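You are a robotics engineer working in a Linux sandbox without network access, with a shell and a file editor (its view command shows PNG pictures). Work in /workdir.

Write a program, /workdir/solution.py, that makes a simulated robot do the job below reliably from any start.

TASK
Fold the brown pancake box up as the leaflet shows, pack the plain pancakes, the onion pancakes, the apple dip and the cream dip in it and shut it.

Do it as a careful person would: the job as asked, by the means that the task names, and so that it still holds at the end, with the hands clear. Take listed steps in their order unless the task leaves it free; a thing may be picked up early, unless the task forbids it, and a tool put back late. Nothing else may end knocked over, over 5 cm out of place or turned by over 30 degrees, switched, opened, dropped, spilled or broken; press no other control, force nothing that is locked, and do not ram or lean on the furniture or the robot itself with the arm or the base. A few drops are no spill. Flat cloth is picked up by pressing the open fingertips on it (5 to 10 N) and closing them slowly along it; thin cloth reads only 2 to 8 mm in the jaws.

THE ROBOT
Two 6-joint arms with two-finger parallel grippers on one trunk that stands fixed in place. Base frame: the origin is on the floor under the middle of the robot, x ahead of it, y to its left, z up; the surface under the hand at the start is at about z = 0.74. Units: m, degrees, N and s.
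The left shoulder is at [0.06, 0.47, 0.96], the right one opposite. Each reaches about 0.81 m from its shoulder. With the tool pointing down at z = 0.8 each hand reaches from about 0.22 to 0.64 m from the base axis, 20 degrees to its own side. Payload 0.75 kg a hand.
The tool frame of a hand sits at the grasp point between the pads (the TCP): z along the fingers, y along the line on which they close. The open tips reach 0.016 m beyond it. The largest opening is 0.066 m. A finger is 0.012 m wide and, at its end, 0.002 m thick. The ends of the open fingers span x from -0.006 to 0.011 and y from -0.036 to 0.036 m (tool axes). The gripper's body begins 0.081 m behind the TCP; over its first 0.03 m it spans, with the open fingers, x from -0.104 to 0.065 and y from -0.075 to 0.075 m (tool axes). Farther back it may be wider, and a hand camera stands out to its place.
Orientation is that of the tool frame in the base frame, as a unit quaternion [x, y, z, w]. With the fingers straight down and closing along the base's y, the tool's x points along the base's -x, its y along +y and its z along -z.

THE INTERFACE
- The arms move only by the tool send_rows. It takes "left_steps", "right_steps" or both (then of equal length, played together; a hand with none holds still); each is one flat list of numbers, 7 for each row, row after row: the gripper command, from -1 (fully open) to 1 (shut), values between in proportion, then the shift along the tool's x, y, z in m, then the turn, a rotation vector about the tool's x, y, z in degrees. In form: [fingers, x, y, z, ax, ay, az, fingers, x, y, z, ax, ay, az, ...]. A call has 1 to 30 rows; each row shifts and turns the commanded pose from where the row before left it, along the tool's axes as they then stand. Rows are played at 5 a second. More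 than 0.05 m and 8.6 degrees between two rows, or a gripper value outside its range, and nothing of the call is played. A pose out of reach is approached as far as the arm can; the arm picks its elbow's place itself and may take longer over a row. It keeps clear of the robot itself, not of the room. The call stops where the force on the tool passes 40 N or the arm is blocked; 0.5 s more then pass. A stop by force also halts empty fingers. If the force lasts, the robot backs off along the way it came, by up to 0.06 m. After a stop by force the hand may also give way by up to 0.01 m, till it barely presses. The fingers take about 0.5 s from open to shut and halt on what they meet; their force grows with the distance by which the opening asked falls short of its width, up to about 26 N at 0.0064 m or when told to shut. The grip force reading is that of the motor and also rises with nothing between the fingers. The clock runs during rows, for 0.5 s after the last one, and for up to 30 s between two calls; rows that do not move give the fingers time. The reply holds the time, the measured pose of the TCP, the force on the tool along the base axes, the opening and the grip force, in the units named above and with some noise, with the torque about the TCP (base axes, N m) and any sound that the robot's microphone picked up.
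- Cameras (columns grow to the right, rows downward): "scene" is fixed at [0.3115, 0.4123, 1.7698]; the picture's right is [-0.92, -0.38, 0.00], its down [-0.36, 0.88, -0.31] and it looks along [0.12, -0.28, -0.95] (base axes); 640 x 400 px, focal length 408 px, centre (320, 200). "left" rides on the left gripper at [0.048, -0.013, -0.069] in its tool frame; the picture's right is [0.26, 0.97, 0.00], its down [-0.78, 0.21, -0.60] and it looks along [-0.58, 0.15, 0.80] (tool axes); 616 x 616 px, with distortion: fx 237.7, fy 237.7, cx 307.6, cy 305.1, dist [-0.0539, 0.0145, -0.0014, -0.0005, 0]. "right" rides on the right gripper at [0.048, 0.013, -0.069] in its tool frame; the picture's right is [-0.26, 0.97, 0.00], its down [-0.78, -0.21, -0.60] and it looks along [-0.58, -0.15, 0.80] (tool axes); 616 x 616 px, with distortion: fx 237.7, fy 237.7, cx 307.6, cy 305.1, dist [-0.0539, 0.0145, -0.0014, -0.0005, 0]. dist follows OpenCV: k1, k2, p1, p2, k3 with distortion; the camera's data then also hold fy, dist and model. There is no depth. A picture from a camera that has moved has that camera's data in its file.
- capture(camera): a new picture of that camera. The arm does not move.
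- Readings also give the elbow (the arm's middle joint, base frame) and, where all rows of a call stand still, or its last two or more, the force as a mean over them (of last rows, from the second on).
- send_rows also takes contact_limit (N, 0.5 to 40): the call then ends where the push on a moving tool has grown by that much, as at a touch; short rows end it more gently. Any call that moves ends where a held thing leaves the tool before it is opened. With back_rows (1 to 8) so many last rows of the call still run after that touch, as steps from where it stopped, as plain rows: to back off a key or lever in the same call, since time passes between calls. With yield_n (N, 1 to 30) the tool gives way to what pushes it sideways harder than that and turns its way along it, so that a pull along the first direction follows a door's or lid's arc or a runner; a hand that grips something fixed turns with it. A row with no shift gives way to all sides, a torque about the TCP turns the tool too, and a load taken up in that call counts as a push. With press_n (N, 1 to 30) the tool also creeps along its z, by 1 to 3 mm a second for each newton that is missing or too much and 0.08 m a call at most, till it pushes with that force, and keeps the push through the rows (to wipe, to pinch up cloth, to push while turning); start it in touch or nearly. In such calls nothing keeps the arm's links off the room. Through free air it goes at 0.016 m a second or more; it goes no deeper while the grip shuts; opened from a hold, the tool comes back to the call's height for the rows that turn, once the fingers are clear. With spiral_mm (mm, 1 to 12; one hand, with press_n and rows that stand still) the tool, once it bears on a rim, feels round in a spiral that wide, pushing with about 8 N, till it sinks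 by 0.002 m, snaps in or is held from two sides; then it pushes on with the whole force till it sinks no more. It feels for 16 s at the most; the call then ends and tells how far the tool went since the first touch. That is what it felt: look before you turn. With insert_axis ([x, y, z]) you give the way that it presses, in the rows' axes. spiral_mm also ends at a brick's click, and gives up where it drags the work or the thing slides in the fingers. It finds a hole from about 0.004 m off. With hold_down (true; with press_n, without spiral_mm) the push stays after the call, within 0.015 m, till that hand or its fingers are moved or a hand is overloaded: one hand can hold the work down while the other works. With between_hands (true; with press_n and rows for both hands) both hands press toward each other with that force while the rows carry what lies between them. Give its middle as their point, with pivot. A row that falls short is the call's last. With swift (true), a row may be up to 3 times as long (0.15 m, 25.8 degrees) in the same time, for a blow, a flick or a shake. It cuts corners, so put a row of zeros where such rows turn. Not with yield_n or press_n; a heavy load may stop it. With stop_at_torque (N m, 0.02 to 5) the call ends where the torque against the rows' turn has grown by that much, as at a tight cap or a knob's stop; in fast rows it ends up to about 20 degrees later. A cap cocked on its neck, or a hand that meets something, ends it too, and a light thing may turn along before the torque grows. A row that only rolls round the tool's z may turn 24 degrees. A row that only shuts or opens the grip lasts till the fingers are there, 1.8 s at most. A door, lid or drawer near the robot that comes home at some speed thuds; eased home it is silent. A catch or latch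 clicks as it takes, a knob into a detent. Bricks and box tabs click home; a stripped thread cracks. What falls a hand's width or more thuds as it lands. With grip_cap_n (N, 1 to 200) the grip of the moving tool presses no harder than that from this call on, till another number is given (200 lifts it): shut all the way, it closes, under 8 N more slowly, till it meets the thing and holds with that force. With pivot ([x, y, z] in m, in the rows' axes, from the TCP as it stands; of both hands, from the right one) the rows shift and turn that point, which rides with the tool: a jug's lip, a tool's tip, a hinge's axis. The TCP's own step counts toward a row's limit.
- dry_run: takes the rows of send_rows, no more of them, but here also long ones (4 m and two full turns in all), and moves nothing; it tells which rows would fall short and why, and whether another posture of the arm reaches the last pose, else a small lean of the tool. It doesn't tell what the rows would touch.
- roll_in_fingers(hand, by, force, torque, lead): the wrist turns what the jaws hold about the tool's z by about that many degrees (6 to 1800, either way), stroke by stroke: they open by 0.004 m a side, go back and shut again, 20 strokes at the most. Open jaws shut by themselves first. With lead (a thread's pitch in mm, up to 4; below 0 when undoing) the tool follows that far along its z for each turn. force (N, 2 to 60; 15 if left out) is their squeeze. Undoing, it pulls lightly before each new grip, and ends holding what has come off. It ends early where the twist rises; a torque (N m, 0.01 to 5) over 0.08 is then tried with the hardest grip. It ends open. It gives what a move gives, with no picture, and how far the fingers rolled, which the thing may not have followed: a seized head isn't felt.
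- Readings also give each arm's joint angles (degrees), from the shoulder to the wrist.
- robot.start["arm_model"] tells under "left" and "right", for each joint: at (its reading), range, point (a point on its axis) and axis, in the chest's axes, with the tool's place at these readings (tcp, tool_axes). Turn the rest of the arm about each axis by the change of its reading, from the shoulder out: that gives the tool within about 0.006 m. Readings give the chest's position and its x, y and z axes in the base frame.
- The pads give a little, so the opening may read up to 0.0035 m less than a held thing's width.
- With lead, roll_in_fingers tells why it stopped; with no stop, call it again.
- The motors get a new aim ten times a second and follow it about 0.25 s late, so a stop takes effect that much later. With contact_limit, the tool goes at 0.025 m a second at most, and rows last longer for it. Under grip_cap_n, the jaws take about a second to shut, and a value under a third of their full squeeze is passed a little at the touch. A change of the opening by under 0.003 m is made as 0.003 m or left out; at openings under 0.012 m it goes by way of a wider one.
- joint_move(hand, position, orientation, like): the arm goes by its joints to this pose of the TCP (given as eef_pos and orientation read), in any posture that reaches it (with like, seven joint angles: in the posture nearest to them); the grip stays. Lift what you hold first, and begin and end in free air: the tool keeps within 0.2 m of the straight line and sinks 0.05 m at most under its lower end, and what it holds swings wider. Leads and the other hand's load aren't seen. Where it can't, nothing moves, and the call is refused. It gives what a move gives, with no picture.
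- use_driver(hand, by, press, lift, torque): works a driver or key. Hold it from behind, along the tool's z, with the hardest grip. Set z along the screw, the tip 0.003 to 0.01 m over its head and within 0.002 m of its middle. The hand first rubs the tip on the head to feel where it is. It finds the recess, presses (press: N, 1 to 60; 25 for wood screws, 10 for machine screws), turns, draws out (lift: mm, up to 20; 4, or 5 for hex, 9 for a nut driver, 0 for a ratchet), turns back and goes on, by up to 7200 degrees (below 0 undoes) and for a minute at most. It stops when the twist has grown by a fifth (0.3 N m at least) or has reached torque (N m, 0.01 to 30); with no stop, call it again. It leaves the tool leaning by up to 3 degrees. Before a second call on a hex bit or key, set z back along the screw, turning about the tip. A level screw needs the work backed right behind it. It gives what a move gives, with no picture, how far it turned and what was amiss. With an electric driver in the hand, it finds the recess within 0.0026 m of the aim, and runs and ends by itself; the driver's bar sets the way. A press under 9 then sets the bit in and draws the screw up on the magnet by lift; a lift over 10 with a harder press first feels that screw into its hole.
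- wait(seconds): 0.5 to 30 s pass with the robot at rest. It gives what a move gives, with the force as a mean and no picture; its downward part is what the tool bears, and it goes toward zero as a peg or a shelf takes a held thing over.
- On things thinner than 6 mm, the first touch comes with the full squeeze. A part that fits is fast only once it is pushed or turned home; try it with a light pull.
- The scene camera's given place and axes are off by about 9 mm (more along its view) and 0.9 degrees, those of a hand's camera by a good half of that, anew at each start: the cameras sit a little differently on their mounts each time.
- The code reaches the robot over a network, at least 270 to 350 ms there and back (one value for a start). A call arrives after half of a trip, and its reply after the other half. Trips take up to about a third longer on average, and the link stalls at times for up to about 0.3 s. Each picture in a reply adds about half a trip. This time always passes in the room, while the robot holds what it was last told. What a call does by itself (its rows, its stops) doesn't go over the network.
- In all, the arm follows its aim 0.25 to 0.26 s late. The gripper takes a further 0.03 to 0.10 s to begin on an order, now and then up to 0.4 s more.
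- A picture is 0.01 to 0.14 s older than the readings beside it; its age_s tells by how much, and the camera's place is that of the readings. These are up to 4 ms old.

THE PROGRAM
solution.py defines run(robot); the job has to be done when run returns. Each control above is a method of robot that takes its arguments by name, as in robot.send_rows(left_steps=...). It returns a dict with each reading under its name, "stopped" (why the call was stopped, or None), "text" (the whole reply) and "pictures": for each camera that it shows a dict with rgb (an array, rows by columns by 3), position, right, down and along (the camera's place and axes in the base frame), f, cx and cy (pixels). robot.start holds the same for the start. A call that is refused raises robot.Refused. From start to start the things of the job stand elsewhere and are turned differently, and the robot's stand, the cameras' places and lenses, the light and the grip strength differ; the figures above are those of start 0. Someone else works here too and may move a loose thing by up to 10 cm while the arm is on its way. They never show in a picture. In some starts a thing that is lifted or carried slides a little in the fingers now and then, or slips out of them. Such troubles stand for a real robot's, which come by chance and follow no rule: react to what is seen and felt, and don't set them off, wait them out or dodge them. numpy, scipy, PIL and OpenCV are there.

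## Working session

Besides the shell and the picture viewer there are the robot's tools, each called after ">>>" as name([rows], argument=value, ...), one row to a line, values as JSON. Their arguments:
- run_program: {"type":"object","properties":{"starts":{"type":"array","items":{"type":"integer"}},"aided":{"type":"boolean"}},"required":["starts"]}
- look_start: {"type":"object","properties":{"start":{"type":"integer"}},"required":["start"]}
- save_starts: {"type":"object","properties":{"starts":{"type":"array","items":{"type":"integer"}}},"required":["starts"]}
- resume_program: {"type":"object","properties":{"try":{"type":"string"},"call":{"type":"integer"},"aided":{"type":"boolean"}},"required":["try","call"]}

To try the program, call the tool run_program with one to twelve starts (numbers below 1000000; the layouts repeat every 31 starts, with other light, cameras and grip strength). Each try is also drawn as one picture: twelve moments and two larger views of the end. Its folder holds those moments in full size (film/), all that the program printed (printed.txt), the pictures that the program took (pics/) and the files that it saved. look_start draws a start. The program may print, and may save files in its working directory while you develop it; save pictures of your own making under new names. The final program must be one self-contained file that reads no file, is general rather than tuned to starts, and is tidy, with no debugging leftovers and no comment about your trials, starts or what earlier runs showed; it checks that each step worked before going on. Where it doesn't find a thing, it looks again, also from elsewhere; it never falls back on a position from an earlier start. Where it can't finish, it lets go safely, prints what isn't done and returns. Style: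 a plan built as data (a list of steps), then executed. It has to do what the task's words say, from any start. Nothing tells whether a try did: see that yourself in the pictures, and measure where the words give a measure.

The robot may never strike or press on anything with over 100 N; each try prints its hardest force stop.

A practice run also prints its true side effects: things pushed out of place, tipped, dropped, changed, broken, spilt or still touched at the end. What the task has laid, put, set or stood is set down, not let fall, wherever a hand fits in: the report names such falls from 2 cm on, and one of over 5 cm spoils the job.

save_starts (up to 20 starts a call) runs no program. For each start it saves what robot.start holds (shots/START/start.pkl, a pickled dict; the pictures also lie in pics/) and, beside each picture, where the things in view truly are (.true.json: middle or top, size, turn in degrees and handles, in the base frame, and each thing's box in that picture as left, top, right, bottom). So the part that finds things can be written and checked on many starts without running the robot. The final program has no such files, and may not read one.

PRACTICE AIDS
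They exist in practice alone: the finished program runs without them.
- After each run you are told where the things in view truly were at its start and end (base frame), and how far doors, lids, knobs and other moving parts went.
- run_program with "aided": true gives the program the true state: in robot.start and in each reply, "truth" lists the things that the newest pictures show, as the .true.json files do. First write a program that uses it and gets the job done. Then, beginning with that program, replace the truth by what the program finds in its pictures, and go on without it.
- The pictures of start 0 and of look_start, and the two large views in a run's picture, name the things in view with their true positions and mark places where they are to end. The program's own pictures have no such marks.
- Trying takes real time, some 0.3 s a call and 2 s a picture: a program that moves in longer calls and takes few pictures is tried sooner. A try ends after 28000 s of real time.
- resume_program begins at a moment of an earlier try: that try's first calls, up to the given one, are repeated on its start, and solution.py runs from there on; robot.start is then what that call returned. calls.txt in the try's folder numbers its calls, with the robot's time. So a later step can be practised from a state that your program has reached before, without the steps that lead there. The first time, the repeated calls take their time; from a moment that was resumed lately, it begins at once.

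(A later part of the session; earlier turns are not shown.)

```bash
cd /workdir; cat src/d_tubs.py src/e_job.py src/g_pack.py src/i_plan.py
```

```text
TUB_RADIUS, LABEL_RADIUS, TUB_HEIGHT = 27.8, 20.3, 26.5
RAYS = np.array([heading(azimuth)[:2] for azimuth in range(0, 360, 10)])
# How much bluer than its white label each thing's edge is, as a logarithm.
TINTS = {"plain pancakes": 0.03, "onion pancakes": -0.37, "apple dip": -0.9, "cream dip": 0.85}


def level_picture(view, middle, half):
    """The logarithm of the colours on a level square round a point, a cell for each mm."""
    offsets = np.arange(-half, half + 1) * MM
    grid = middle + np.dstack([*np.meshgrid(offsets, offsets, indexing="ij"), np.zeros((len(offsets),) * 2)])
    pixels = view.project(grid).astype(np.float32)
    return np.log(cv2.remap(view.rgb, pixels[..., 0], pixels[..., 1], cv2.INTER_LINEAR) + 8)


def on_rings(picture, cell, radii):
    """A picture's colours on circles round a cell."""
    cells = (cell + RAYS[:, None] * np.asarray(radii)[:, None]).astype(np.float32)
    return cv2.remap(picture, cells[..., 1], cells[..., 0], cv2.INTER_LINEAR).reshape(-1, 3)


def roundness(picture, radius):
    """For each cell, how plainly an edge runs round it at this distance, from 0 to 1."""
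    rows, columns = np.gradient(cv2.GaussianBlur(picture, (0, 0), 1.0), axis=(0, 1))
    score = 0
    for ray in RAYS:
        across = np.linalg.norm(rows * ray[0] + columns * ray[1], axis=2)
        along = np.linalg.norm(rows * ray[1] - columns * ray[0], axis=2)
        edge = np.maximum(across - along, 0) / (across + 0.05)
        score += cv2.warpAffine(edge, np.c_[np.eye(2), -radius * ray[::-1]], edge.shape)
    return score / len(RAYS)


def find_tubs(view, near, half):
    """The foot of each tub that stands within half mm of a point and as high as it, by name."""
    picture = level_picture(view, near + UP * TUB_HEIGHT * MM, half + 32)
    rim = roundness(picture, TUB_RADIUS)
    score = rim + 0.5 * roundness(picture, LABEL_RADIUS)
    peaks = np.argwhere((score == cv2.dilate(score, np.ones((41, 41), np.uint8))) & (score > 0.5) & (rim > 0.38))
    found = {}
    for cell in sorted(peaks, key=lambda cell: score[tuple(cell)]):
        label = np.percentile(on_rings(picture, cell, [9, 12, 15]), 70, axis=0)
        red, _, blue = np.median(on_rings(picture, cell, [24]), 0) - label
        if label.mean() > 4.5 and abs(label[0] - label[1]) < 0.35:
            name = min(TINTS, key=lambda name: abs(TINTS[name] - blue + red))
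            found[name] = near + np.r_[cell - half - 32, 0] * MM
    return found


# ---------------------------------------------------------------- finding the box

REST = {"left": Pose([0.30, 0.56, 0.96], pointing(0, 90, -90), FULL_GAP),
        "right": Pose([0.33, -0.25, 0.99], pointing(0, 90, -90), FULL_GAP)}

# Where a hand looks at the box from: shift (m), height (m), azimuth, dip and roll.
SURVEYS = {"left": [(-0.06, 0.0, 0.20, 0, 90, -90), (0.02, -0.10, 0.15, 70, 90, -90), (0.03, 0.0, 0.13, 30, 55, 90),
                    (0.10, 0.08, 0.17, -150, 90, -90), (0.02, 0.14, 0.15, -80, 90, -90), (0.0, 0.05, 0.12, -90, 50, 180),
                    (0.03, 0.0, 0.13, -80, 55, 90), (0.0, 0.04, 0.13, 150, 70, 90)],
           "right": [(0.0, -0.02, 0.20, 90, 90, -90), (0.05, -0.05, 0.16, 135, 90, -90), (0.0, 0.06, 0.22, 20, 55, 135),
                     (-0.04, -0.02, 0.15, 50, 90, -90), (0.05, 0.08, 0.12, 100, 40, 0), (0.0, 0.10, 0.15, 90, 40, 90)]}
OVERHEAD = 280  # mm: clear of the upright lid
OVERVIEWS = [(0.01, 0.0, OVERHEAD * MM, 0, 72, -90), (0.0, 0.06, OVERHEAD * MM, -30, 80, -90)]
LID_FLAPS = {"tuck", "left wing", "right wing"}


def viewpoints(centre, looks):
    return [Pose([centre[0] + x, centre[1] + y, TABLE + height], pointing(*angles), FULL_GAP) for x, y, height, *angles in looks]


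class Finder:
    """Keeps track of the box. The worker is the arm at what is called the box's left end; the other one holds it."""

    def __init__(self, robot):
        self.robot = robot
        self.left, self.right = Arm(robot, "left"), Arm(robot, "right")
        self.left.partner, self.right.partner = self.right, self.left
        self.worker, self.box, self.tubs = self.left, Box(0.38, 0.25, -90), {}
        self.calibrated, self.seen, self.held, self.carried = False, False, None, None

    @property
    def near_box(self):
        """The nearest place to the box round which the left hand can move freely."""
        return np.clip(self.box.x, 0.36, 0.42), np.clip(self.box.y, 0.14, 0.36)

    def search_scene(self):
        self.box = search(View(self.robot.capture(camera="scene")["pictures"]["scene"]), self.box, 220, 180)[0]

    def survey(self, arm, centre):
        """Look at the blank from all sides, to learn the arm's errors and the blank's place as this arm finds it."""
        poses = viewpoints(centre, SURVEYS[arm.name])
        arm.anchor(poses[0])
        views = [arm.look_from(pose) for pose in poses]
        box, matches = calibrate(arm, views, search(views[0], self.box, 130, 48)[0])
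        arm.settle(FULL_GAP, arm.aim)
        arm.travel(REST[arm.name])
        print(arm.name, "agree", np.array([agreement([view], box) for view in views]), "box", box.x, box.y, box.yaw)  # dev
        require(matches > 500 and min(agreement([view], box) for view in views) > 0.72, "the flat box does not show clearly")
        return box

    def find_box(self):
        """Find the flat blank and make both arms agree on its place."""
        self.search_scene()
        self.box = self.survey(self.left, self.near_box)
        seen = self.survey(self.right, (0.36, 0.0))
        twist = self.box.yaw - seen.yaw
        foot = self.right.chain.points[0]
        shift = self.box.at(0, 0) - foot - turn(UP, twist) @ (seen.at(0, 0) - foot)
        print("twist", twist, "shift", shift * 1e3)  # dev
        require(abs(twist) < 3 and np.linalg.norm(shift) < 20 * MM, "the two hands find the box in different places")
        self.right.chain = self.right.chain.corrected(np.eye(6)[0] * twist * self.right.chain.axes[0, 2], shift)
        self.right.settle(FULL_GAP, self.right.aim)
        self.calibrated = True

    def locate(self, views, *panels):
        """Fit where the box stands and how far these panels are folded; tell whether the pictures bear that out."""
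        free = list(dict.fromkeys([*panels, *self.box.loose_walls]))
        box, matches = fit_box(views, self.box, free)
        for panel in dict.fromkeys(panels):
            fold = likeliest_fold(views, box, panel)
            if abs(fold - box.folds[panel]) > 12:
                print("scan", panel, fold)  # dev
                box, matches = fit_box(views, box.but({panel: fold}), free)
        if matches < 25 or agreement(views, box) < 0.72:
            return False
        self.box = box
        return True

    def end_views(self):
        return [self.left.look_from(Pose(self.box.at(*place), self.box.pointing(0, dip, 90), FULL_GAP))
                for place, dip in [((-150, -10, 140), 65), ((-200, -20, 120), 48)]]

    def overviews(self):
        self.left.travel(self.left.goal.aloft(OVERHEAD))
        views = [self.left.look_from(pose) for pose in viewpoints(self.near_box, OVERVIEWS)]
        self.left.travel(REST["left"].aloft(OVERHEAD), REST["left"])
        return views

    def look_down(self, *panels):
        """Seek the box in pictures from above; tell whether it shows in them."""
        views = self.overviews()
        self.box = search(views[0], self.box, 130, 48)[0]
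        return self.locate(views, *panels, *["lid"] * bool(self.box.folds["back wall"] > 30))

    def inspect(self, *panels, lost=False):
        """Find the box and these folds anew: from its left end where that will do, else from above, else from afar."""
        end_on = not lost and self.box.folds["back wall"] > 30 and self.box.axes[1, 0] < -0.95 and not LID_FLAPS & set(panels)
        if not (end_on and self.locate(self.end_views(), *panels) or self.look_down(*panels)):
            self.search_scene()
            require(self.look_down(*panels), "the box is not to be found")
        self.seen = True
        say("looked")


# ---------------------------------------------------------------- packing

COUNTER = Box(0.425, 0.205, -86)  # where the box is filled and shut
HANDOVER = np.array([0.287, 0.12, TABLE])  # where the right hand leaves a tub for the left one
PLACES = {"plain pancakes": (-35, 35), "onion pancakes": (35, 35), "apple dip": (-35, -29), "cream dip": (35, -29)}
TRAY_LOOKS = [(0.42, -0.14), (0.31, -0.14), (0.52, -0.17), (0.40, -0.28), (0.36, -0.02)]
TRAY_FLOOR, CARRY_HEIGHT = 4, 78  # mm
SOFT_GRIP = 4  # N


def tub_grasp(foot, axes, gap=FULL_GAP):
    return Pose(foot + UP * 0.018, axes, gap, PAD)


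def spot(view, name, near):
    found = find_tubs(view, near, 120)
    require(name in found, f"the {name} is no longer there")
    print("spot", name, found[name], round(np.linalg.norm(found[name] - near) / MM))  # dev
    return found[name]


class Packer(Folder):
    def look_for(self, name):
        """Look over the tray and round it, and then into the box, until a tub shows."""
        for x, y in TRAY_LOOKS:
            if name not in self.tubs:
                view = self.right.look_from(Pose([x, y, 0.96], pointing(10, 85, -90), FULL_GAP))
                self.tubs.update(find_tubs(view, np.array([x, y, TABLE + TRAY_FLOOR * MM]), 200))
                print("tubs", self.tubs)  # dev
        if name not in self.tubs:
            for view in self.overviews():
                self.tubs.update(find_tubs(view, self.box.at(0, 0, CARD), 200))
        require(name in self.tubs, f"the {name} is not to be found")
        return self.tubs.pop(name)

    def pick(self, arm, name, foot, axes_at):
        """Come down on a tub, looking twice on the way, and take it softly by its sides."""
        first = spot(arm.look_from(tub_grasp(foot, axes_at(foot)).backed(90)), name, foot)
        grasp = tub_grasp(first, axes_at(first))
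        arm.move(grasp.backed(90), grasp.backed(40), step=14, rest=2)
        foot = spot(arm.look(), name, first)
        require(np.linalg.norm(foot - first) < 12 * MM, f"the {name} has been moved")
        arm.move(tub_grasp(foot, axes_at(foot)), step=6, rest=1)
        say("around", arm)
        arm.grip(0, rows=5, cap=SOFT_GRIP)
        say("gripped", arm)
        require(arm.opening > 40, f"the {name} was missed")
        self.carried = (arm, name, foot, axes_at(foot))

    def put(self, arm, name, foot, axes, height=CARRY_HEIGHT, *via):
        """Carry a tub at this height and set it down."""
        grasp = tub_grasp(foot, axes, 0)
        up, above = arm.goal.aloft(height + 18), grasp.aloft(height + 18)
        for poses, step in [([up], 10), ([up.but(place=above.place + shift) for shift in via] + [above], 18),
                            ([grasp.but(shift=UP * 0.024)], 9)]:
            arm.move(*poses, step=step, rest=1, laden=True)
            say("carry", arm)
            require(arm.opening > 40, f"the {name} slipped from the fingers")
        arm.move(grasp.but(shift=UP * 0.008), grasp.but(shift=-UP * 0.001), step=3, rest=1, laden=True)
        say("down", arm)
        arm.grip(61.5)
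        self.carried = None
        arm.move(arm.goal.backed(90), step=12, rest=1)
        say("off", arm)

    def fetch(self, name, foot):
        """The right hand takes a tub and leaves it before the box."""
        arm = self.right
        dip = ramp(np.linalg.norm(foot[:2] - arm.chain.points[0, :2]), [0.50, 0.62, 0.70], [76, 70, 55])

        def axes_at(foot):
            x, y = foot[:2] - arm.chain.points[0, :2]
            from_box = ramp(foot[0], [0.36, 0.44], [0, 1]) * ramp(foot[1], [-0.08, 0], [0, 25])
            return pointing(np.degrees(np.arctan2(y, x)) - from_box, dip, -90)

        self.pick(arm, name, foot, axes_at)
        self.put(arm, name, HANDOVER, axes_at(HANDOVER), 42, flat(0, -120))

    def stow(self, name, foot):
        """The left hand sets a tub into its place in the box."""
        self.inspect()
        arm, place = self.left, self.box.at(*PLACES[name], CARD)
        aside = Pose(self.box.at(-120, -70, 150), self.box.pointing(0, 90, 0), FULL_GAP)

        def axes_at(foot):
            x, y, _ = self.box.local(foot)
            inside = abs(x) < SIDE_CREASE and abs(y) < WALL_CREASE
            return self.box.pointing(0, 90, 0, 25 * (y > 0)) if inside else turn(UP, 80) @ axes_at(place)

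        arm.travel(aside)
        self.pick(arm, name, foot, axes_at)
        self.put(arm, name, place, axes_at(place))
        found = find_tubs(arm.look(), self.box.at(0, 0, CARD), 100)
        print("in box", {n: self.box.local(p)[:2] for n, p in found.items()})  # dev
        arm.travel(aside)
        require(name in found and np.linalg.norm(found[name] - place) < 15 * MM, f"the {name} is not in its place in the box")

    def pack(self, name):
        self.move_box(COUNTER)
        foot = self.look_for(name)
        if foot[1] < HANDOVER[1] - 40 * MM:
            self.fetch(name, foot)
            foot = HANDOVER
        self.right.travel(REST["right"])
        self.stow(name, foot)


# ---------------------------------------------------------------- the plan

TRIES = 4


class Step:
    """A part of the job: what it is called and what is done, how the right hand holds the box meanwhile,
    the folds that pictures have to show afterwards, and how many steps are gone back where it fails."""

    def __init__(self, what, action, *values, hold=None, shows=(), back=0):
        self.what, self.action, self.values = what, action, values
        self.hold, self.shows, self.back = hold, dict(shows), back

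    def amiss(self, box):
        return ", ".join(f"the {panel} stands at {box.folds[panel]:.0f} degrees"
                         for panel, (least, most) in self.shows.items() if not least <= box.folds[panel] <= most)


def lift_inner_wall(end, finger, hold):
    return Step(f"lift the {end} inner wall", Closer.pinch_up, "left inner", (-237.7, -32), 0, finger, 65, 9,
                hold=hold, shows={"left inner": (8, 60)})


def end_steps(end, hold):
    """The ears and the double wall of the end that lies at the left hand."""
    return [
        Step(f"swing in the {end} back ear", Closer.swing_ear, "back", hold=hold),
        Step(f"swing in the {end} front ear", Closer.swing_ear, "front", hold=hold, back=1,
             shows={"left back ear": (60, 125), "left front ear": (60, 125)}),
        Step(f"square the {end} back ear", Closer.square_ear, "back", hold=hold, back=2),
        Step(f"square the {end} front ear", Closer.square_ear, "front", hold=hold, back=2),
        Step(f"stand the long walls upright for the {end} end", Closer.stand_walls, hold=hold),
        Step(f"raise the {end} outer wall", Closer.raise_side, hold=hold),
        Step(f"roll the {end} inner wall down", Closer.roll_side, hold=hold, back=1),
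        Step(f"press the {end} tabs home", Closer.press_side, hold=hold, back=3),
    ]


PLAN = [
    Step("find the flat box", Closer.find_box),
    Step("lift the left back ear", Closer.pinch_up, "left back ear", (-EAR_EDGE, 94), 0, -1, 60, 6,
         shows={"left back ear": (10, 60)}),
    Step("raise the back wall", Closer.raise_back_wall, shows={"back wall": (35, 100)}, back=1),
    lift_inner_wall("left", -1, "flap"),
    Step("lift the front wall", Closer.pinch_up, "front wall", (55, -WALL_EDGE), 90, 1, 65, 10, 46,
         hold="flap", shows={"front wall": (10, 100)}),
    Step("raise the front wall", Closer.push_wall, "front wall", 135, hold="flap", shows={"front wall": (50, 100)}),
    Step("crease the front wall", Closer.crease_wall, "front wall", hold="flap"),
    Step("crease the back wall", Closer.crease_wall, "back wall", hold="flap"),
    *end_steps("left", "flap"),
    Step("turn the box round", Closer.move_box, TURNED),
    lift_inner_wall("right", 1, "wall"),
    *end_steps("right", "wall"),
    Step("turn the box back", Closer.move_box, COUNTER),
    *[Step(f"pack the {name}", Closer.pack, name) for name in PLACES],
    Step("bend the lid's end flap", Closer.bend_tuck, hold="wall", shows={"tuck": (45, 100)}),
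    Step("bend the lid's left wing", Closer.swing_wing, hold="wall", shows={"left wing": (78, 115)}),
    Step("bend the lid's right wing", Closer.swing_far_wing, shows={"right wing": (78, 115)}),
    Step("lower the lid", Closer.lower_lid, hold="rim", shows={"lid": (25, 70)}),
    Step("shut the lid", Closer.tuck_in, hold="rim", shows={"lid": (86, 96)}),
    Step("take the hands away", Closer.rest),
]


def perform(job, step):
    """Do a step and check it."""
    if step.hold != job.held:
        if job.held:
            job.unhold()
        if not job.seen:
            job.inspect()
        if step.hold:
            job.hold(step.hold)
    job.seen = False
    step.action(job, *step.values)
    if step.shows:
        job.inspect(*step.shows)
        require(not step.amiss(job.box), step.amiss(job.box))


def achieve(job, step):
    """Try a step. Where it fails, let go and find the box again. Tell whether its result has come about."""
    before = job.box
    try:
        perform(job, step)
        return True
    except (Trouble, job.robot.Refused) as trouble:
        print(f"Could not {step.what}: {trouble}.")
    job.let_go()
    if job.box.mirror == before.mirror:
        job.box = job.box.but(before.folds)
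    if job.calibrated:
        job.inspect(*step.shows, *job.box.loose_walls, "left outer", lost=True)
    return bool(step.shows) and not step.amiss(job.box)


def run(robot):
    job, index, failures = Closer(robot), 0, Counter()
    job, index = resumed(job)  # dev
    try:
        while index < len(PLAN):
            job.next = index; mark(f"{index}" + "'" * sum(failures.values()), PLAN[index].what)  # dev
            if achieve(job, PLAN[index]):
                index += 1
            else:
                failures[index] += 1
                require(failures[index] < TRIES, f"{TRIES} tries to {PLAN[index].what} have failed")
                index -= PLAN[index].back
        print("The box is folded, packed and shut.")
    except Trouble as trouble:
        job.let_go()
        print(f"Stopped, since {trouble}. Not done: {'; '.join(step.what for step in PLAN[index:])}.")
```

```bash
cd /workdir; cat src/f_fold.py
```

```text
# ---------------------------------------------------------------- folding

BENCH = Box(0.423, 0.295, -81)  # where the first end of the box is folded
TURNED = Box(0.405, 0.188, 95, mirror=-1)  # and where the second
SPRUNG_SIDE = {"left outer": 50, "left rim": 42, "left inner": 33}  # an end wall that is creased but not yet locked
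PAD = np.array([2.5, 0.0, 6.0]) * MM

# Ways to hold the box down: place, hand's angles, gap, which edge of the fingertips bears, and force.
HOLDS = {"flap": ((210, -24, CARD), (165, 53, 90), 60, (5, 0), 16),
         "wall": ((86, -16, 63), (178, 35, 90), 60, (5, 0), 24),
         "rim": ((101.5, -15, 66), (178, 45, 0), 0, (0, 2), 24)}


def sprung(angle):
    """Where a crease comes to rest after it has been bent so far."""
    return 0.572 * max(angle - 12.6, 0)


def flat(x, y, z=0.0):
    return np.array([x, y, z]) * MM


def prying(box, panel, edge, slope, azimuth, dip, gap, depth=13):
    """The lower finger under a panel: its pad at the panel's edge, or its tip on the face once that is steeper."""
    inset = depth * (slope > dip)
    spot = np.array(edge) - np.multiply(PANELS[panel][1], inset)
    return Pose(box.on(panel, *spot, 0), box.pointing(azimuth, dip), gap, fingertip(-1, gap) - flat(0, 0, depth - inset))


class Folder(Finder):
    def steer(self, way, **options):
        """Lead the working hand through pairs of the box's state and the hand's pose."""
        self.worker.move(*[pose for _, pose in way], **options)
        self.box = way[-1][0]

    def lead(self, panel, grasp, *states, lift=0):
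        """Take the box through these states by a panel that the left hand holds."""
        way = [(self.box, None)]
        for state in states:
            way += [(box, box.carry(panel, grasp).but(shift=UP * lift * MM)) for box in way[-1][0].toward(state)]
        self.steer(way[1:])
        require(self.left.opening > 0.8, f"the {panel} slipped from the fingers")

    def approach(self, pose, run_up, ahead=0):
        """Bring the left hand to a pose from above the walls, the last part along its fingers."""
        above = pose.backed(run_up).aloft()
        self.worker.travel(above.but(shift=self.box.axes @ flat(0, -ahead)))
        self.worker.move(above, pose.backed(run_up), pose, step=14)

    def retreat(self, run_up):
        back = self.worker.goal.backed(run_up)
        self.worker.move(back, back.aloft(), step=16)

    def pinch_up(self, panel, edge, azimuth, side, gap, force, angle=52):
        """Raise a flat flap between one fingertip at its edge and one pressed down at its crease."""
        arm, inward, shove = self.left, heading(azimuth), 3
        level = np.degrees((CARD - 0.3) / gap)

        def grasp(depth, height, tilt, push=0):
            axes = turn(np.cross(inward, UP), tilt) @ frame(-UP, inward * side)
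            return Pose(flat(*edge, height) + inward * depth * MM, axes, gap, fingertip(-side, gap), -UP * push)

        def pose(*values):
            return self.box.carry("floor", grasp(*values))

        require(self.locate([arm.look_from(pose(-8, 50, 8))]), "the box has been moved")
        arm.move(pose(-8, 3, 8), step=10)
        arm.move(pose(-6, 0, 8), pose(shove, 0, 8), pose(shove, 0, level), pose(shove, 0, level, 1.7 * force),
                 step=2.5, rest=1)
        arm.grip(0, rows=5, cap=force)
        self.box = self.box.shifted(*inward[:2] * shove)
        say("pinched")
        shut = grasp(0, 0, level, 1.7 * force).but(gap=0)
        self.lead(panel, shut, self.box.but({panel: angle}))
        say("raised")
        require(arm.opening > gap - 15, f"the {panel} slipped from the fingers")
        self.lead(panel, shut, self.box.but({panel: sprung(angle) + 4}))
        self.box = self.box.but({panel: sprung(angle)})
        say("eased")
        arm.play([(arm.goal.but(gap=FULL_GAP, push=-UP * 5), arm.q_goal)] * 3, grip_cap_n=200)
        arm.move(arm.goal.backed(20).but(shift=UP * 0.005), arm.goal.backed(20).but(shift=UP * 0.06), step=12)
        say("off")

    def raise_back_wall(self):
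        """Take the box by its raised back ear, draw it to the bench and stand the back wall up with it."""
        arm, ear = self.left, "left back ear"
        slant = np.clip(self.box.yaw + 125, 0, 40)

        def grasp(slant, gap=0):
            return Pose(flat(-136, 106, CARD / 2), pointing(-slant, 0), gap, PAD)

        self.box = self.box.but({ear: 42})
        around = self.box.carry(ear, grasp(slant, 44))
        run_up = -unit(around.axes[:, 2] * [1, 1, 0]) * 0.05
        arm.travel(around.but(shift=run_up + UP * 0.06))
        arm.move(around.but(shift=run_up + UP * 0.004), around, step=10)
        say("around")
        arm.grip(0, rows=4)
        say("gripped")
        require(arm.opening > 0.8, f"the {ear} was missed")
        far = max(self.box.outline(name)[:, 0].max() for name in PANELS)
        turned = self.box.but({ear: 42}, y=BENCH.y, yaw=BENCH.yaw)
        turned.x = min(0.40, turned.x + far - turned.outline("tuck")[:, 0].max())
        self.lead(ear, grasp(slant), turned, lift=2)
        if slant < 40:
            arm.grip(12)
            arm.move(turned.carry(ear, grasp(40, 12)))
            arm.grip(0)
        say("turned")
        for wall, angle in [(10, 40), (25, 27), (45, 7), (62, 0)]:
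            self.lead(ear, grasp(40), turned.but({"back wall": wall, ear: angle}), lift=4)
            say(f"{wall} {angle}")
        self.lead(ear, grasp(40), self.box.but(x=BENCH.x), lift=4)
        self.hold("flap")
        self.lead(ear, grasp(40), *[self.box.but({"back wall": w, ear: e}) for w, e in [(110, 0), (132, -7), (110, 0), (70, 4)]], lift=2)
        say("eased")
        self.box = self.box.but({"back wall": 56, ear: 5})
        arm.grip(30)
        back = arm.goal.backed(60)
        arm.move(back, back.but(shift=self.box.axes @ flat(0, -100)).aloft())
        say("released")

    def hold(self, where):
        """Press the right end of the box down with the other hand."""
        arm = self.worker.partner
        place, angles, gap, inset, force = HOLDS[where]
        pose = Pose(self.box.at(*place), self.box.pointing(*angles), gap, TIP - flat(*inset))
        arm.travel(pose.backed(70).but(shift=UP * 0.03))
        arm.move(pose.but(shift=UP * 0.008))
        self.held = where
        arm.move(pose, pose.but(push=-UP * force), step=2.5, rest=1)
        say("hold", arm)

    def unhold(self):
        arm = self.worker.partner
        pose = arm.goal.but(push=(0, 0, 0))
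        arm.move(pose, pose.but(shift=UP * 0.02), step=7)
        arm.move(pose.backed(70).but(shift=UP * 0.03))
        self.held = None
        if arm is self.right:
            arm.travel(REST["right"])

    def stroke(self, panel, pose_at, *folds, step=4):
        """Push a panel through these folds; pose_at gives the hand's pose for each state of the box."""
        boxes = [self.box.but({panel: fold}) for a, b in zip(folds, folds[1:]) for fold in sweep(a, b, step)]
        self.steer([(box, pose_at(box)) for box in boxes])

    def behind_wall(self, wall):
        """Where the fingertip has to be to push a long wall inward, for each state of the box."""
        def front(box):
            fold = box.folds[wall]
            return prying(box, wall, (55, -WALL_EDGE), fold, 90, ramp(fold, [30, 60, 90, 130], [76, 80, 85, 72]), 44,
                          ramp(fold, [120, 140], [13, 9]))

        def back(box):
            fold = box.folds[wall]
            axes = box.pointing(ramp(fold, [45, 70, 95, 122], [4, -12, -12, -25]), ramp(fold, [95, 122, 134], [25, 55, 68]))
            spot = ramp(fold, [120, 134], [-135, -78]), ramp(fold, [120, 134], [212, 123])
            return Pose(box.on(wall, *spot, ramp(fold, [95, 122], [-9, -3])), axes, 0)

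        return {"front wall": front, "back wall": back}[wall]

    def push_wall(self, wall, end, beyond=0):
        """Push a long wall over to an angle, or so many mm beyond where its ears bear on the floor. Let it come back gently."""
        pose_at, start = self.behind_wall(wall), np.clip(self.box.folds[wall] - 10, 14, 70)
        if wall == "front wall":
            self.approach(pose_at(self.box.but({wall: start})).but(shift=self.box.axes @ flat(0, -8)), 0)
        else:
            self.approach(pose_at(self.box.but({wall: start})), 110)
        say("behind")
        self.stroke(wall, pose_at, start, end, step=3)
        if beyond:
            say("over")
            push = -UP - 0.22 * self.box.axes[:, 1] * PANELS[wall][1][1]
            first, *harder = [pose_at(self.box.but({wall: fold})).but(push=push * ramp(fold, [144, 152], [19, 24]))
                              for fold in sweep(144, 166, 1.5)]
            self.left.press([first])
            bearing = self.left.point()
            self.left.press(harder, lambda: np.linalg.norm(self.left.point() - bearing) > beyond * MM)
        say("bent")
        self.stroke(wall, pose_at, end, min(end, 98))
        self.stroke(wall, pose_at, min(end, 98), 76, step=2)
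        say("eased")
        self.box = self.box.but({wall: 87})
        self.retreat(30 if wall == "front wall" else 110)
        if wall == "front wall":
            self.left.move(self.left.goal.but(shift=self.box.axes @ flat(-150, 0)), step=30)

    def crease_wall(self, wall):
        """Bend a long wall over, further each time, till it stays upright."""
        near_ear, far_ear = (f"{side} {wall.split()[0]} ear" for side in SIDES)
        for beyond in (7.5, 5, 5):
            self.push_wall(wall, 142, beyond)
            self.box = self.box.but({near_ear: -22})
            self.inspect(wall, near_ear)
            self.box = self.box.but({far_ear: self.box.folds[near_ear]})
            if self.box.folds[wall] > 87:
                return

    def stand_walls(self):
        """Push the long walls upright again where they lean out, or their ears would stand too high."""
        ends = {"front wall": 94, "back wall": 90}
        for _ in range(3):
            leaning = [wall for wall in ends if self.box.folds[wall] < 86.5]
            for wall in leaning:
                self.push_wall(wall, ends[wall])
                ends[wall] += 3
            if leaning:
                self.inspect(*ends)

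    def swing_ear(self, end, most=160):
        ear, s = f"left {end} ear", {"front": -1, "back": 1}[end]

        def pose_at(box):
            fold = box.folds[ear]
            if end == "front":
                axes = box.pointing(ramp(fold, [-45, 0, 150], [-12, -5, -22]), ramp(fold, [0, 150], [62, 56]),
                                    ramp(fold, [-30, 80], [80, 0]))
            else:
                axes = box.pointing(ramp(fold, [-45, -10, 0, 130, 160], [2, -10, -10, 10, 20]),
                                    ramp(fold, [-30, 0, 90], [50, 43, 52]), lean=ramp(fold, [0, 90], [0, 20]))
            y, straight = s * ramp(fold, [-45, -10], [104, 85]), box.but({ear: max(fold, 0)})
            outward = box.on(ear, -EAR_EDGE, y) - straight.on(ear, -EAR_EDGE, y)
            return Pose(straight.on(ear, -150, y, -ramp(fold, [0, 50], [12, 4])) + outward, axes, 0)

        start = min(self.box.folds[ear], 0) - 14
        self.approach(pose_at(self.box.but({ear: start})), 70, 80 * (end == 'back'))
        say("behind")
        self.stroke(ear, pose_at, start, most, step=5)
        self.left.grip(0)
        say("swung")
        self.stroke(ear, pose_at, most, 75, step=4)
        say("eased")
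        self.box = self.box.but({ear: 91})
        self.retreat(70)

    def square_ear(self, end):
        """Nip an ear for a moment where it has to stand."""
        y, lean = {"front": (-20, 4), "back": (19, 14)}[end]
        pose = Pose(self.box.at(-100.5, y, 30), self.box.pointing(0, 90, 0, lean), 40)
        self.left.travel(pose.backed(60))
        self.left.move(pose, step=12, rest=1)
        self.left.grip(0, rows=4)
        say("nipped")
        nipped = self.left.opening
        self.left.grip(24)
        self.left.move(self.left.goal.backed(60), step=12)
        self.left.move(self.left.goal.but(shift=self.box.axes @ flat(-60, -30, 20)))
        require(nipped > 0.8, f"the {end} ear does not stand in its place")

    def fork(self, x, z, dip, gap=0):
        """The fingers one over the other across the left end of the box, with the upper one's tip at x, z."""
        mirror = self.box.mirror
        return Pose(self.box.at(x, -20, z), self.box.pointing(0, dip, 90 + 90 * mirror, 10), gap, fingertip(-mirror, gap))

    def raise_side(self):
        """Raise the outer wall, lay the inner wall over it and press the crease between them."""
        arm, fork = self.left, self.fork
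        self.approach(fork(-245, 10, 42), 30)
        arm.move(fork(-224, 13, 42), step=6)
        arc = [(angle, ramp(angle, [6, 15, 30], [121, 114, 106])) for angle in sweep(6, 94, 4)]
        arm.move(*[fork(-SIDE_CREASE - r * cos(a), CARD / 2 + r * sin(a), ramp(a, [50, 94], [42, 34])) for a, r in arc])
        say("raised")
        arm.move(fork(-83, 100, 28), fork(-69, 93, 20), fork(-64, 83, 16), fork(-63, 77, 16), step=3, rest=1)
        say("over")
        arm.move(*[fork(x, z, 16).but(push=-UP * force) for x, z, force in [(-62, 75, 8), (-61, 74, 14), (-60, 72, 20)]],
                 step=1, rest=2)
        say("ironed")
        arm.move(fork(-59, 76, 16), fork(-75, 90, 16), fork(-120, 100, 20), step=5)
        say("off")
        self.box = self.box.but(SPRUNG_SIDE)

    def straddle(self, x, z, dip):
        """The fork opened so far that its lower finger lies on the outer wall."""
        gap = (x + 105.3) / sin(dip) if dip < 90 else (x + 105.3) * sin(dip) + (z - 65) * cos(dip)
        return self.fork(x, z, dip, min(gap, FULL_GAP))

    def roll_side(self):
        """Roll the inner wall down into the box with one finger while the other holds the outer wall up."""
        arm, fork = self.left, self.fork
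        arm.clicks = 0
        arm.move(fork(-150, 115, 28, FULL_GAP), step=10)
        arm.move(fork(-112, 95, 30, FULL_GAP), fork(-87, 96, 35, FULL_GAP), fork(-66, 88, 45, 63), step=6)
        arm.move(*[self.straddle(*p) for p in [(-57, 75, 58), (-53, 60, 74), (-57, 43, 90), (-66, 29, 101)]], step=4)
        say("rolled")
        arm.move(self.straddle(-77, 19, 108), step=4)
        say("low")
        arm.move(self.straddle(-95, 25, 108), step=3)
        say("closed")
        arm.grip(0)
        say("squeezed")
        arm.grip(0, cap=2)
        arm.move(fork(-106.5, 24, 100), fork(-100, 22, 90), fork(-100, 17, 90), step=2, rest=2)
        say("seated")
        arm.grip(40)
        self.retreat(60)
        say("off")

    def press_side(self):
        """Press the wall's rim down so that the tabs click into the floor."""
        arm = self.left
        pose = Pose(self.box.at(-98, -15, 64), self.box.pointing(0, 90, -90), 44)
        arm.travel(pose.backed(50))
        arm.move(pose.backed(6), step=10)
        arm.move(pose, step=2)
        arm.press([pose.but(push=-UP * force) for force in sweep(19, 34, 3)], lambda: arm.clicks > 1 and arm.force[2] > 27)
        arm.move(pose, pose.backed(50), step=10)
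        arm.move(pose.backed(60).but(shift=self.box.axes @ flat(-120, -40)))
        require(arm.clicks, "the tabs did not click")
        self.box = self.box.but({"front wall": 89.6, "back wall": 89.6, "left front ear": 90, "left back ear": 90,
                                 "left outer": 90, "left rim": 90, "left inner": 90})

    def carry_box(self, x, y, angle):
        """Take the box by its left wall and put it down elsewhere, turned clockwise by an angle."""
        arm = self.left
        grasp = Pose(flat(-100, -20, 36), pointing(0, 90, 90 + 90 * self.box.mirror, 10), 0)
        around = self.box.carry("floor", grasp.but(gap=34))
        arm.travel(around.backed(60))
        arm.move(around, step=12)
        arm.grip(0)
        say("gripped")
        require(arm.opening > 4, "the end wall was missed")
        arm.move(arm.goal.but(shift=UP * 0.006))
        self.lead("floor", grasp, self.box.but(x=x, y=y, yaw=self.box.yaw - angle), lift=6)
        say("carried")
        arm.move(self.box.carry("floor", grasp), step=3, rest=1)
        arm.grip(30)
        arm.move(arm.goal.backed(60), step=12)
        say("down")

    def move_box(self, onto):
        """Put the box in a place, unless it stands there. Turned round, its other end is called the left one."""
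        angle = (self.box.yaw - onto.yaw + 90) % 360 - 90
        astray = abs(angle) > 4 or np.hypot(self.box.x - onto.x, self.box.y - onto.y) > 12 * MM
        if astray:
            self.carry_box(onto.x, onto.y, angle)
        if self.box.mirror != onto.mirror:
            self.box = self.box.mirrored()
        if astray:
            self.left.move(self.left.goal.but(shift=self.box.axes @ flat(-80, -75, 60)))
            self.inspect(*[ear for ear in ("left back ear", "left front ear") if self.box.folds[ear] < 45])
```

```bash
cd /workdir; cat src/h_lid.py; cat mk.py; cat ex/full.py; cat dev/harness.py
```

```text
# ---------------------------------------------------------------- the lid

class Closer(Packer):
    def bend_tuck(self, most=125):
        """Take the lid's end flap by its faces and bend it over."""
        arm = self.left
        grasp = Pose(flat(-62, 297, CARD / 2), pointing(-40, 0), 0, PAD)
        around = self.box.carry("tuck", grasp.but(gap=36))
        arm.travel(around.backed(60).but(shift=self.box.axes @ flat(0, -20)))
        arm.move(around.backed(60), around, step=12)
        arm.grip(0)
        say("gripped")
        require(arm.opening > 0.8, "the tuck was missed")
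        self.lead("tuck", grasp, self.box.but({"tuck": most}))
        say("bent")
        self.lead("tuck", grasp, self.box.but({"tuck": 75}))
        say("eased")
        self.box = self.box.but({"tuck": sprung(most)})
        arm.grip(24)
        arm.move(arm.goal.backed(60), step=12)
        say("off")

    def swing_wing(self, most=166):
        wing, arm = "left wing", self.worker

        def pushing(folds, forces):
            def pose_at(box):
                fold = box.folds[wing]
                force = ramp(fold, folds, forces)
                box = box.but({"lid": box.folds["lid"] + 1.2 * force * cos(fold)})
                return Pose(box.on(wing, -135, 184, 0), box.pointing(ramp(fold, [100, 160], [16, 23]), 18, 90), 50, fingertip(-1, 50),
                            box.placing(wing)[0][:, 2] * force)
            return pose_at

        over, back = pushing([0, 12, 40], [0, 7, 6]), pushing([92, most], [0, 6])
        behind = over(self.box.but({wing: -25}))
        arm.travel(behind.backed(70).but(shift=self.box.axes @ flat(-20, -50)))
        arm.move(behind.backed(70).but(shift=self.box.axes @ flat(0, 20)), behind, step=14)
        say("behind", arm)
        for a, b in zip([-25, 15, 30, 50, 90, 130], [15, 30, 50, 90, 130, most]):
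            self.stroke(wing, over, a, b, step=4)
            say(f"swung {b}", arm)
        self.stroke(wing, back, most, 78, step=4)
        say("eased", arm)
        self.box = self.box.but({wing: 92})
        self.retreat(70)

    def swing_far_wing(self):
        """Bend the right wing with the right hand, while the left one holds the box."""
        self.worker, self.box = self.right, self.box.mirrored()
        try:
            self.hold("wall")
            self.swing_wing()
            self.right.travel(REST["right"])
            self.unhold()
        finally:
            self.worker, self.box = self.left, self.box.mirrored()

    def on_lid(self, box, dip, gap, force):
        """The far finger's tip on the lid, with the near one over the end flap."""
        return Pose(box.on("lid", -20, TUCK_CREASE - 35, 0), box.pointing(90, dip), gap, fingertip(1, gap), -UP * force)

    def astride(self, box):
        """One fingertip on the lid and the other on its end flap."""
        fold = box.folds["lid"]
        inset = ramp(fold, [66, 76], [35, 24])
        x, y, z = box.local(box.on("lid", -20, TUCK_CREASE - 35, 0)) - box.local(box.on("tuck", -20, TUCK_CREASE + inset, 0))
        return self.on_lid(box, np.degrees(np.arctan2(y, z)), np.hypot(y, z), ramp(fold, [40, 50], [0, 3]))

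    def lower_lid(self):
        """Push the lid half shut, so that its wings enter the box."""
        def pushing(folds, forces):
            def pose_at(box):
                push = box.placing("lid")[0][:, 2] * ramp(box.folds["lid"], folds, forces)
                return Pose(box.on("lid", -20, TUCK_CREASE - 24, -2), box.pointing(90, 90), 0, push=push)
            return pose_at

        over, back = pushing([-3, 10, 30], [0, 4, 3]), pushing([38, 68], [0, 3])
        start = over(self.box.but({"lid": -10}))
        self.left.travel(Pose(self.box.at(-170, 0, 240), start.axes, 0))
        self.left.move(Pose(self.box.at(-80, 50, 245), start.axes, 0), start.but(shift=UP * 0.05), start, step=16)
        say("behind")
        self.stroke("lid", over, -10, 22, step=2)
        say("broken")
        self.stroke("lid", over, 22, 50, step=2)
        say("lowered")
        self.stroke("lid", over, 50, 68, step=2)
        say("far")
        self.stroke("lid", back, 68, 32, step=2)
        say("eased")
        self.box = self.box.but({"lid": 40, "tuck": 68})
        self.left.move(self.left.goal.backed(60), step=12)
        self.left.move(self.left.goal.but(shift=self.box.axes @ flat(-150, -20)), step=30)

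    def tuck_in(self):
        """Shut the lid with one fingertip while the other steers its end flap in behind the front wall."""
        start = self.astride(self.box)
        around = Pose(start.tcp, start.axes, FULL_GAP, np.zeros(3))
        self.left.travel(around.backed(60).but(shift=self.box.axes @ flat(-150, 0)))
        self.left.move(around.backed(60), step=30)
        self.left.move(around, step=10)
        for lid, tuck in [(48, 80), (52, 95), (56, 110), (64, 110), (70, 108), (76, 101)]:
            box = self.box.but({"lid": max(lid, self.box.folds["lid"]), "tuck": tuck})
            self.steer([(b, self.astride(b)) for b in self.box.toward(box, degrees=3)])
            say("astride")
        self.box = self.box.but({"lid": 80, "tuck": 95})
        self.left.move(self.on_lid(self.box, 80, FULL_GAP, 6), step=4)
        say("freed")
        self.steer([(b, self.on_lid(b, 85, FULL_GAP, 6)) for b in self.box.toward(self.box.but({"lid": 89, "tuck": 90}), degrees=2)])
        say("down")
        self.left.move(self.left.goal.but(push=-UP * 16), rest=2)
        say("pushed")
        self.left.move(self.left.goal.backed(50), step=8)
        say("off")
        self.left.move(self.left.goal.but(shift=self.box.axes @ flat(-130, 0, 30)), step=30)

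    def rest(self):
        for arm in (self.left, self.right):
            arm.travel(REST[arm.name])

    def let_go(self):
        """Put back a tub that is held, ease off, open the fingers and take both hands away."""
        carried, self.carried, self.held, self.seen = self.carried, None, None, False
        with suppress(Trouble):
            if carried and carried[0].opening > 40:
                self.put(*carried)
        for arm in (self.left, self.right):
            if np.linalg.norm(arm.point() - REST[arm.name].place) < 20 * MM:
                continue
            with suppress(Trouble):
                arm.move(arm.goal.but(push=(0, 0, 0)))
                arm.grip(min(arm.opening + 24, FULL_GAP))
                arm.move(arm.goal.backed(80), step=10)
            for pose in [arm.goal.aloft(OVERHEAD), REST["left"].aloft(OVERHEAD)] * (arm is self.left) + [REST[arm.name]]:
                with suppress(Trouble):
                    arm.travel(pose)
#!/usr/bin/env python3
# mk.py exp.py [run mark]
import sys,glob,pickle,base64,zlib,py_compile
src=''.join(open(f).read() for f in sorted(glob.glob('/workdir/src/[a-y]_*.py')))
state=None
if len(sys.argv)>2:
    d=glob.glob(f'/workdir/runs/{sys.argv[2]}*')[0]; m=pickle.load(open(d+'/marks.pkl','rb'))[sys.argv[3]]
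    state=base64.b64encode(zlib.compress(pickle.dumps(m))).decode(); print('resume',d.split('/')[-1],'call',m[0])
open('/workdir/solution.py','w').write(src+f'STATE={state!r}\n'+open('/workdir/dev/harness.py').read()+open(sys.argv[1]).read())
py_compile.compile('/workdir/solution.py',doraise=True)
def main(j): final_run(j.robot)
# ======== dev harness
import pickle,base64,zlib,re as _re
np.set_printoptions(precision=2,suppress=True,linewidth=220)
class Logged:
    def __init__(s,robot,base):
        s._r=robot; s.start=robot.start; s.Refused=robot.Refused; s.log=[('start',{},robot.start)]; s.n=base; s.T={}; s.seen=[]; s.clock=robot.start.get('clock',0); s.upd(robot.start)
    def upd(s,r):
        s.clock=r.get('clock',s.clock)
        if 'truth' in r: s.seen=[]
        for t in r.get('truth',[]): n=t['name'].replace('brown pancake box','').strip() or 'box'; s.T[n]=t; s.seen.append(n)
    def __getattr__(s,name):
        f=getattr(s._r,name)
        def call(**kw):
            r=f(**kw); s.n+=1; s.log.append((name,kw,r)); s.upd(r)
            if r.get('stopped'): print(f'#{s.n} STOP',r['stopped'][:200])
            for l in r.get('text','').splitlines():
                if _re.search('reach|sound|click|heard|thud',l) and name!='capture': print(f'#{s.n} NOTE',l[:200])
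            return r
        return call
def plain(o):
    if isinstance(o,Logged): return '@robot'
    if type(o).__name__ in ('Arm','Chain','Pose','Box','Job','Finder','Folder','Packer','Closer','Tub'): return {'@':type(o).__name__,**{k:plain(v) for k,v in vars(o).items() if k not in ('partner','worker','carried')}}
    if isinstance(o,dict): return {k:plain(v) for k,v in o.items()}
    if isinstance(o,(list,tuple)): return type(o)(plain(v) for v in o)
    return None if type(o).__name__=='View' else o
def unplain(o,robot):
    if isinstance(o,str) and o=='@robot': return robot
    if isinstance(o,dict) and '@' in o:
        x=object.__new__(TOP() if o['@'] in ('Job','Finder','Folder','Packer','Closer') else globals()[o['@']]); vars(x).update({k:unplain(v,robot) for k,v in o.items() if k!='@'})
        if o['@']=='Box': vars(x).setdefault('mirror',1)
        if o['@']=='Arm': vars(x).setdefault('unsure',True); vars(x).setdefault('clicks',0)
        if isinstance(x,Finder):
            x.left.partner,x.right.partner=x.right,x.left; x.worker=x.left; x.carried=None
            for k,v in dict(calibrated=True,seen=False,held=None).items(): vars(x).setdefault(k,v)
        return x
    if isinstance(o,dict): return {k:unplain(v,robot) for k,v in o.items()}
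    if isinstance(o,(list,tuple)): return type(o)(unplain(v,robot) for v in o)
    return o
MARKS={}; J=None; HIDE=[]
def TOP(): return Closer
def mark(name,what=''): MARKS[name]=(J.robot.n,plain(J)); print(f'== {name} {what} #{J.robot.n} t={J.robot.clock:.0f}',state())
def true_box():
    b=J.robot.T['box']; return Box(*b['centre'][:2],b['yaw'],{n:tf(n) for n in PANELS})
def tf(n):
    n={'tuck':'tuck flap'}.get(n,n).replace('outer','outer wall').replace('inner','inner wall').replace('rim','wall top').replace('wing','lid wing')
    return J.robot.T.get(n,{}).get('now',0.0)
def state():
    r=J.robot
    if 'box' not in r.T or J.box is None: return ''
    W=''
    for w in ('back','front'):
        for n in (f'left {w} ear',f'right {w} ear'):
            if n in r.seen and f'{w} wall' not in r.seen:
                a=np.array(r.T[n]['axis'])@turn(UP,r.T['box']['yaw']); a=a*np.sign(a[2]+1e-9); W+=f"{w[0]}w~{np.degrees(np.arctan2(a[2],a[1]*(1 if w=='back' else -1))):.0f} "; break
    b=r.T['box']; d=(np.array([*b['centre'][:2],0])-J.box.at(0,0))@turn(UP,-82)/MM
    return f"d({d[0]:.0f},{d[1]:.0f},{(b['yaw']-J.box.yaw+180)%360-180:.0f}) "+(f"tilt{b['tilt']} " if b['tilt'] else '')+W+' '.join(f"{''.join(w[0] for w in n.split())}={r.T[n]['now']:.0f}" for n in sorted(r.seen) if abs(r.T[n].get('now',0))>1.5 and not any(w in n for w in HIDE))
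def say(label,arm=None):
    a=arm or J.left; B=J.box.axes; f=lambda v,k=0: '('+','.join(f'{x:.{k}f}' for x in v)+')'
    print(f"#{J.robot.n} {label} {a.name[0]}{f(J.box.local(a.point(a.goal.at)))} e{f(a.miss@B/MM,1)} F{f(a.force@B)} op{a.opening:.1f} |",state())
final_run=run
def resumed(job): return J,getattr(J,'next',0)
def run(robot):
    global J
    base,saved=pickle.loads(zlib.decompress(base64.b64decode(STATE))) if STATE else (0,None)
    robot=Logged(robot,base); J=unplain(saved,robot) if saved else TOP()(robot)
    try: main(J)
    except Trouble as e: print('TROUBLE',e)
    finally: mark('end'); pickle.dump(robot.log,open('log.pkl','wb')); pickle.dump(MARKS,open('marks.pkl','wb'))
```

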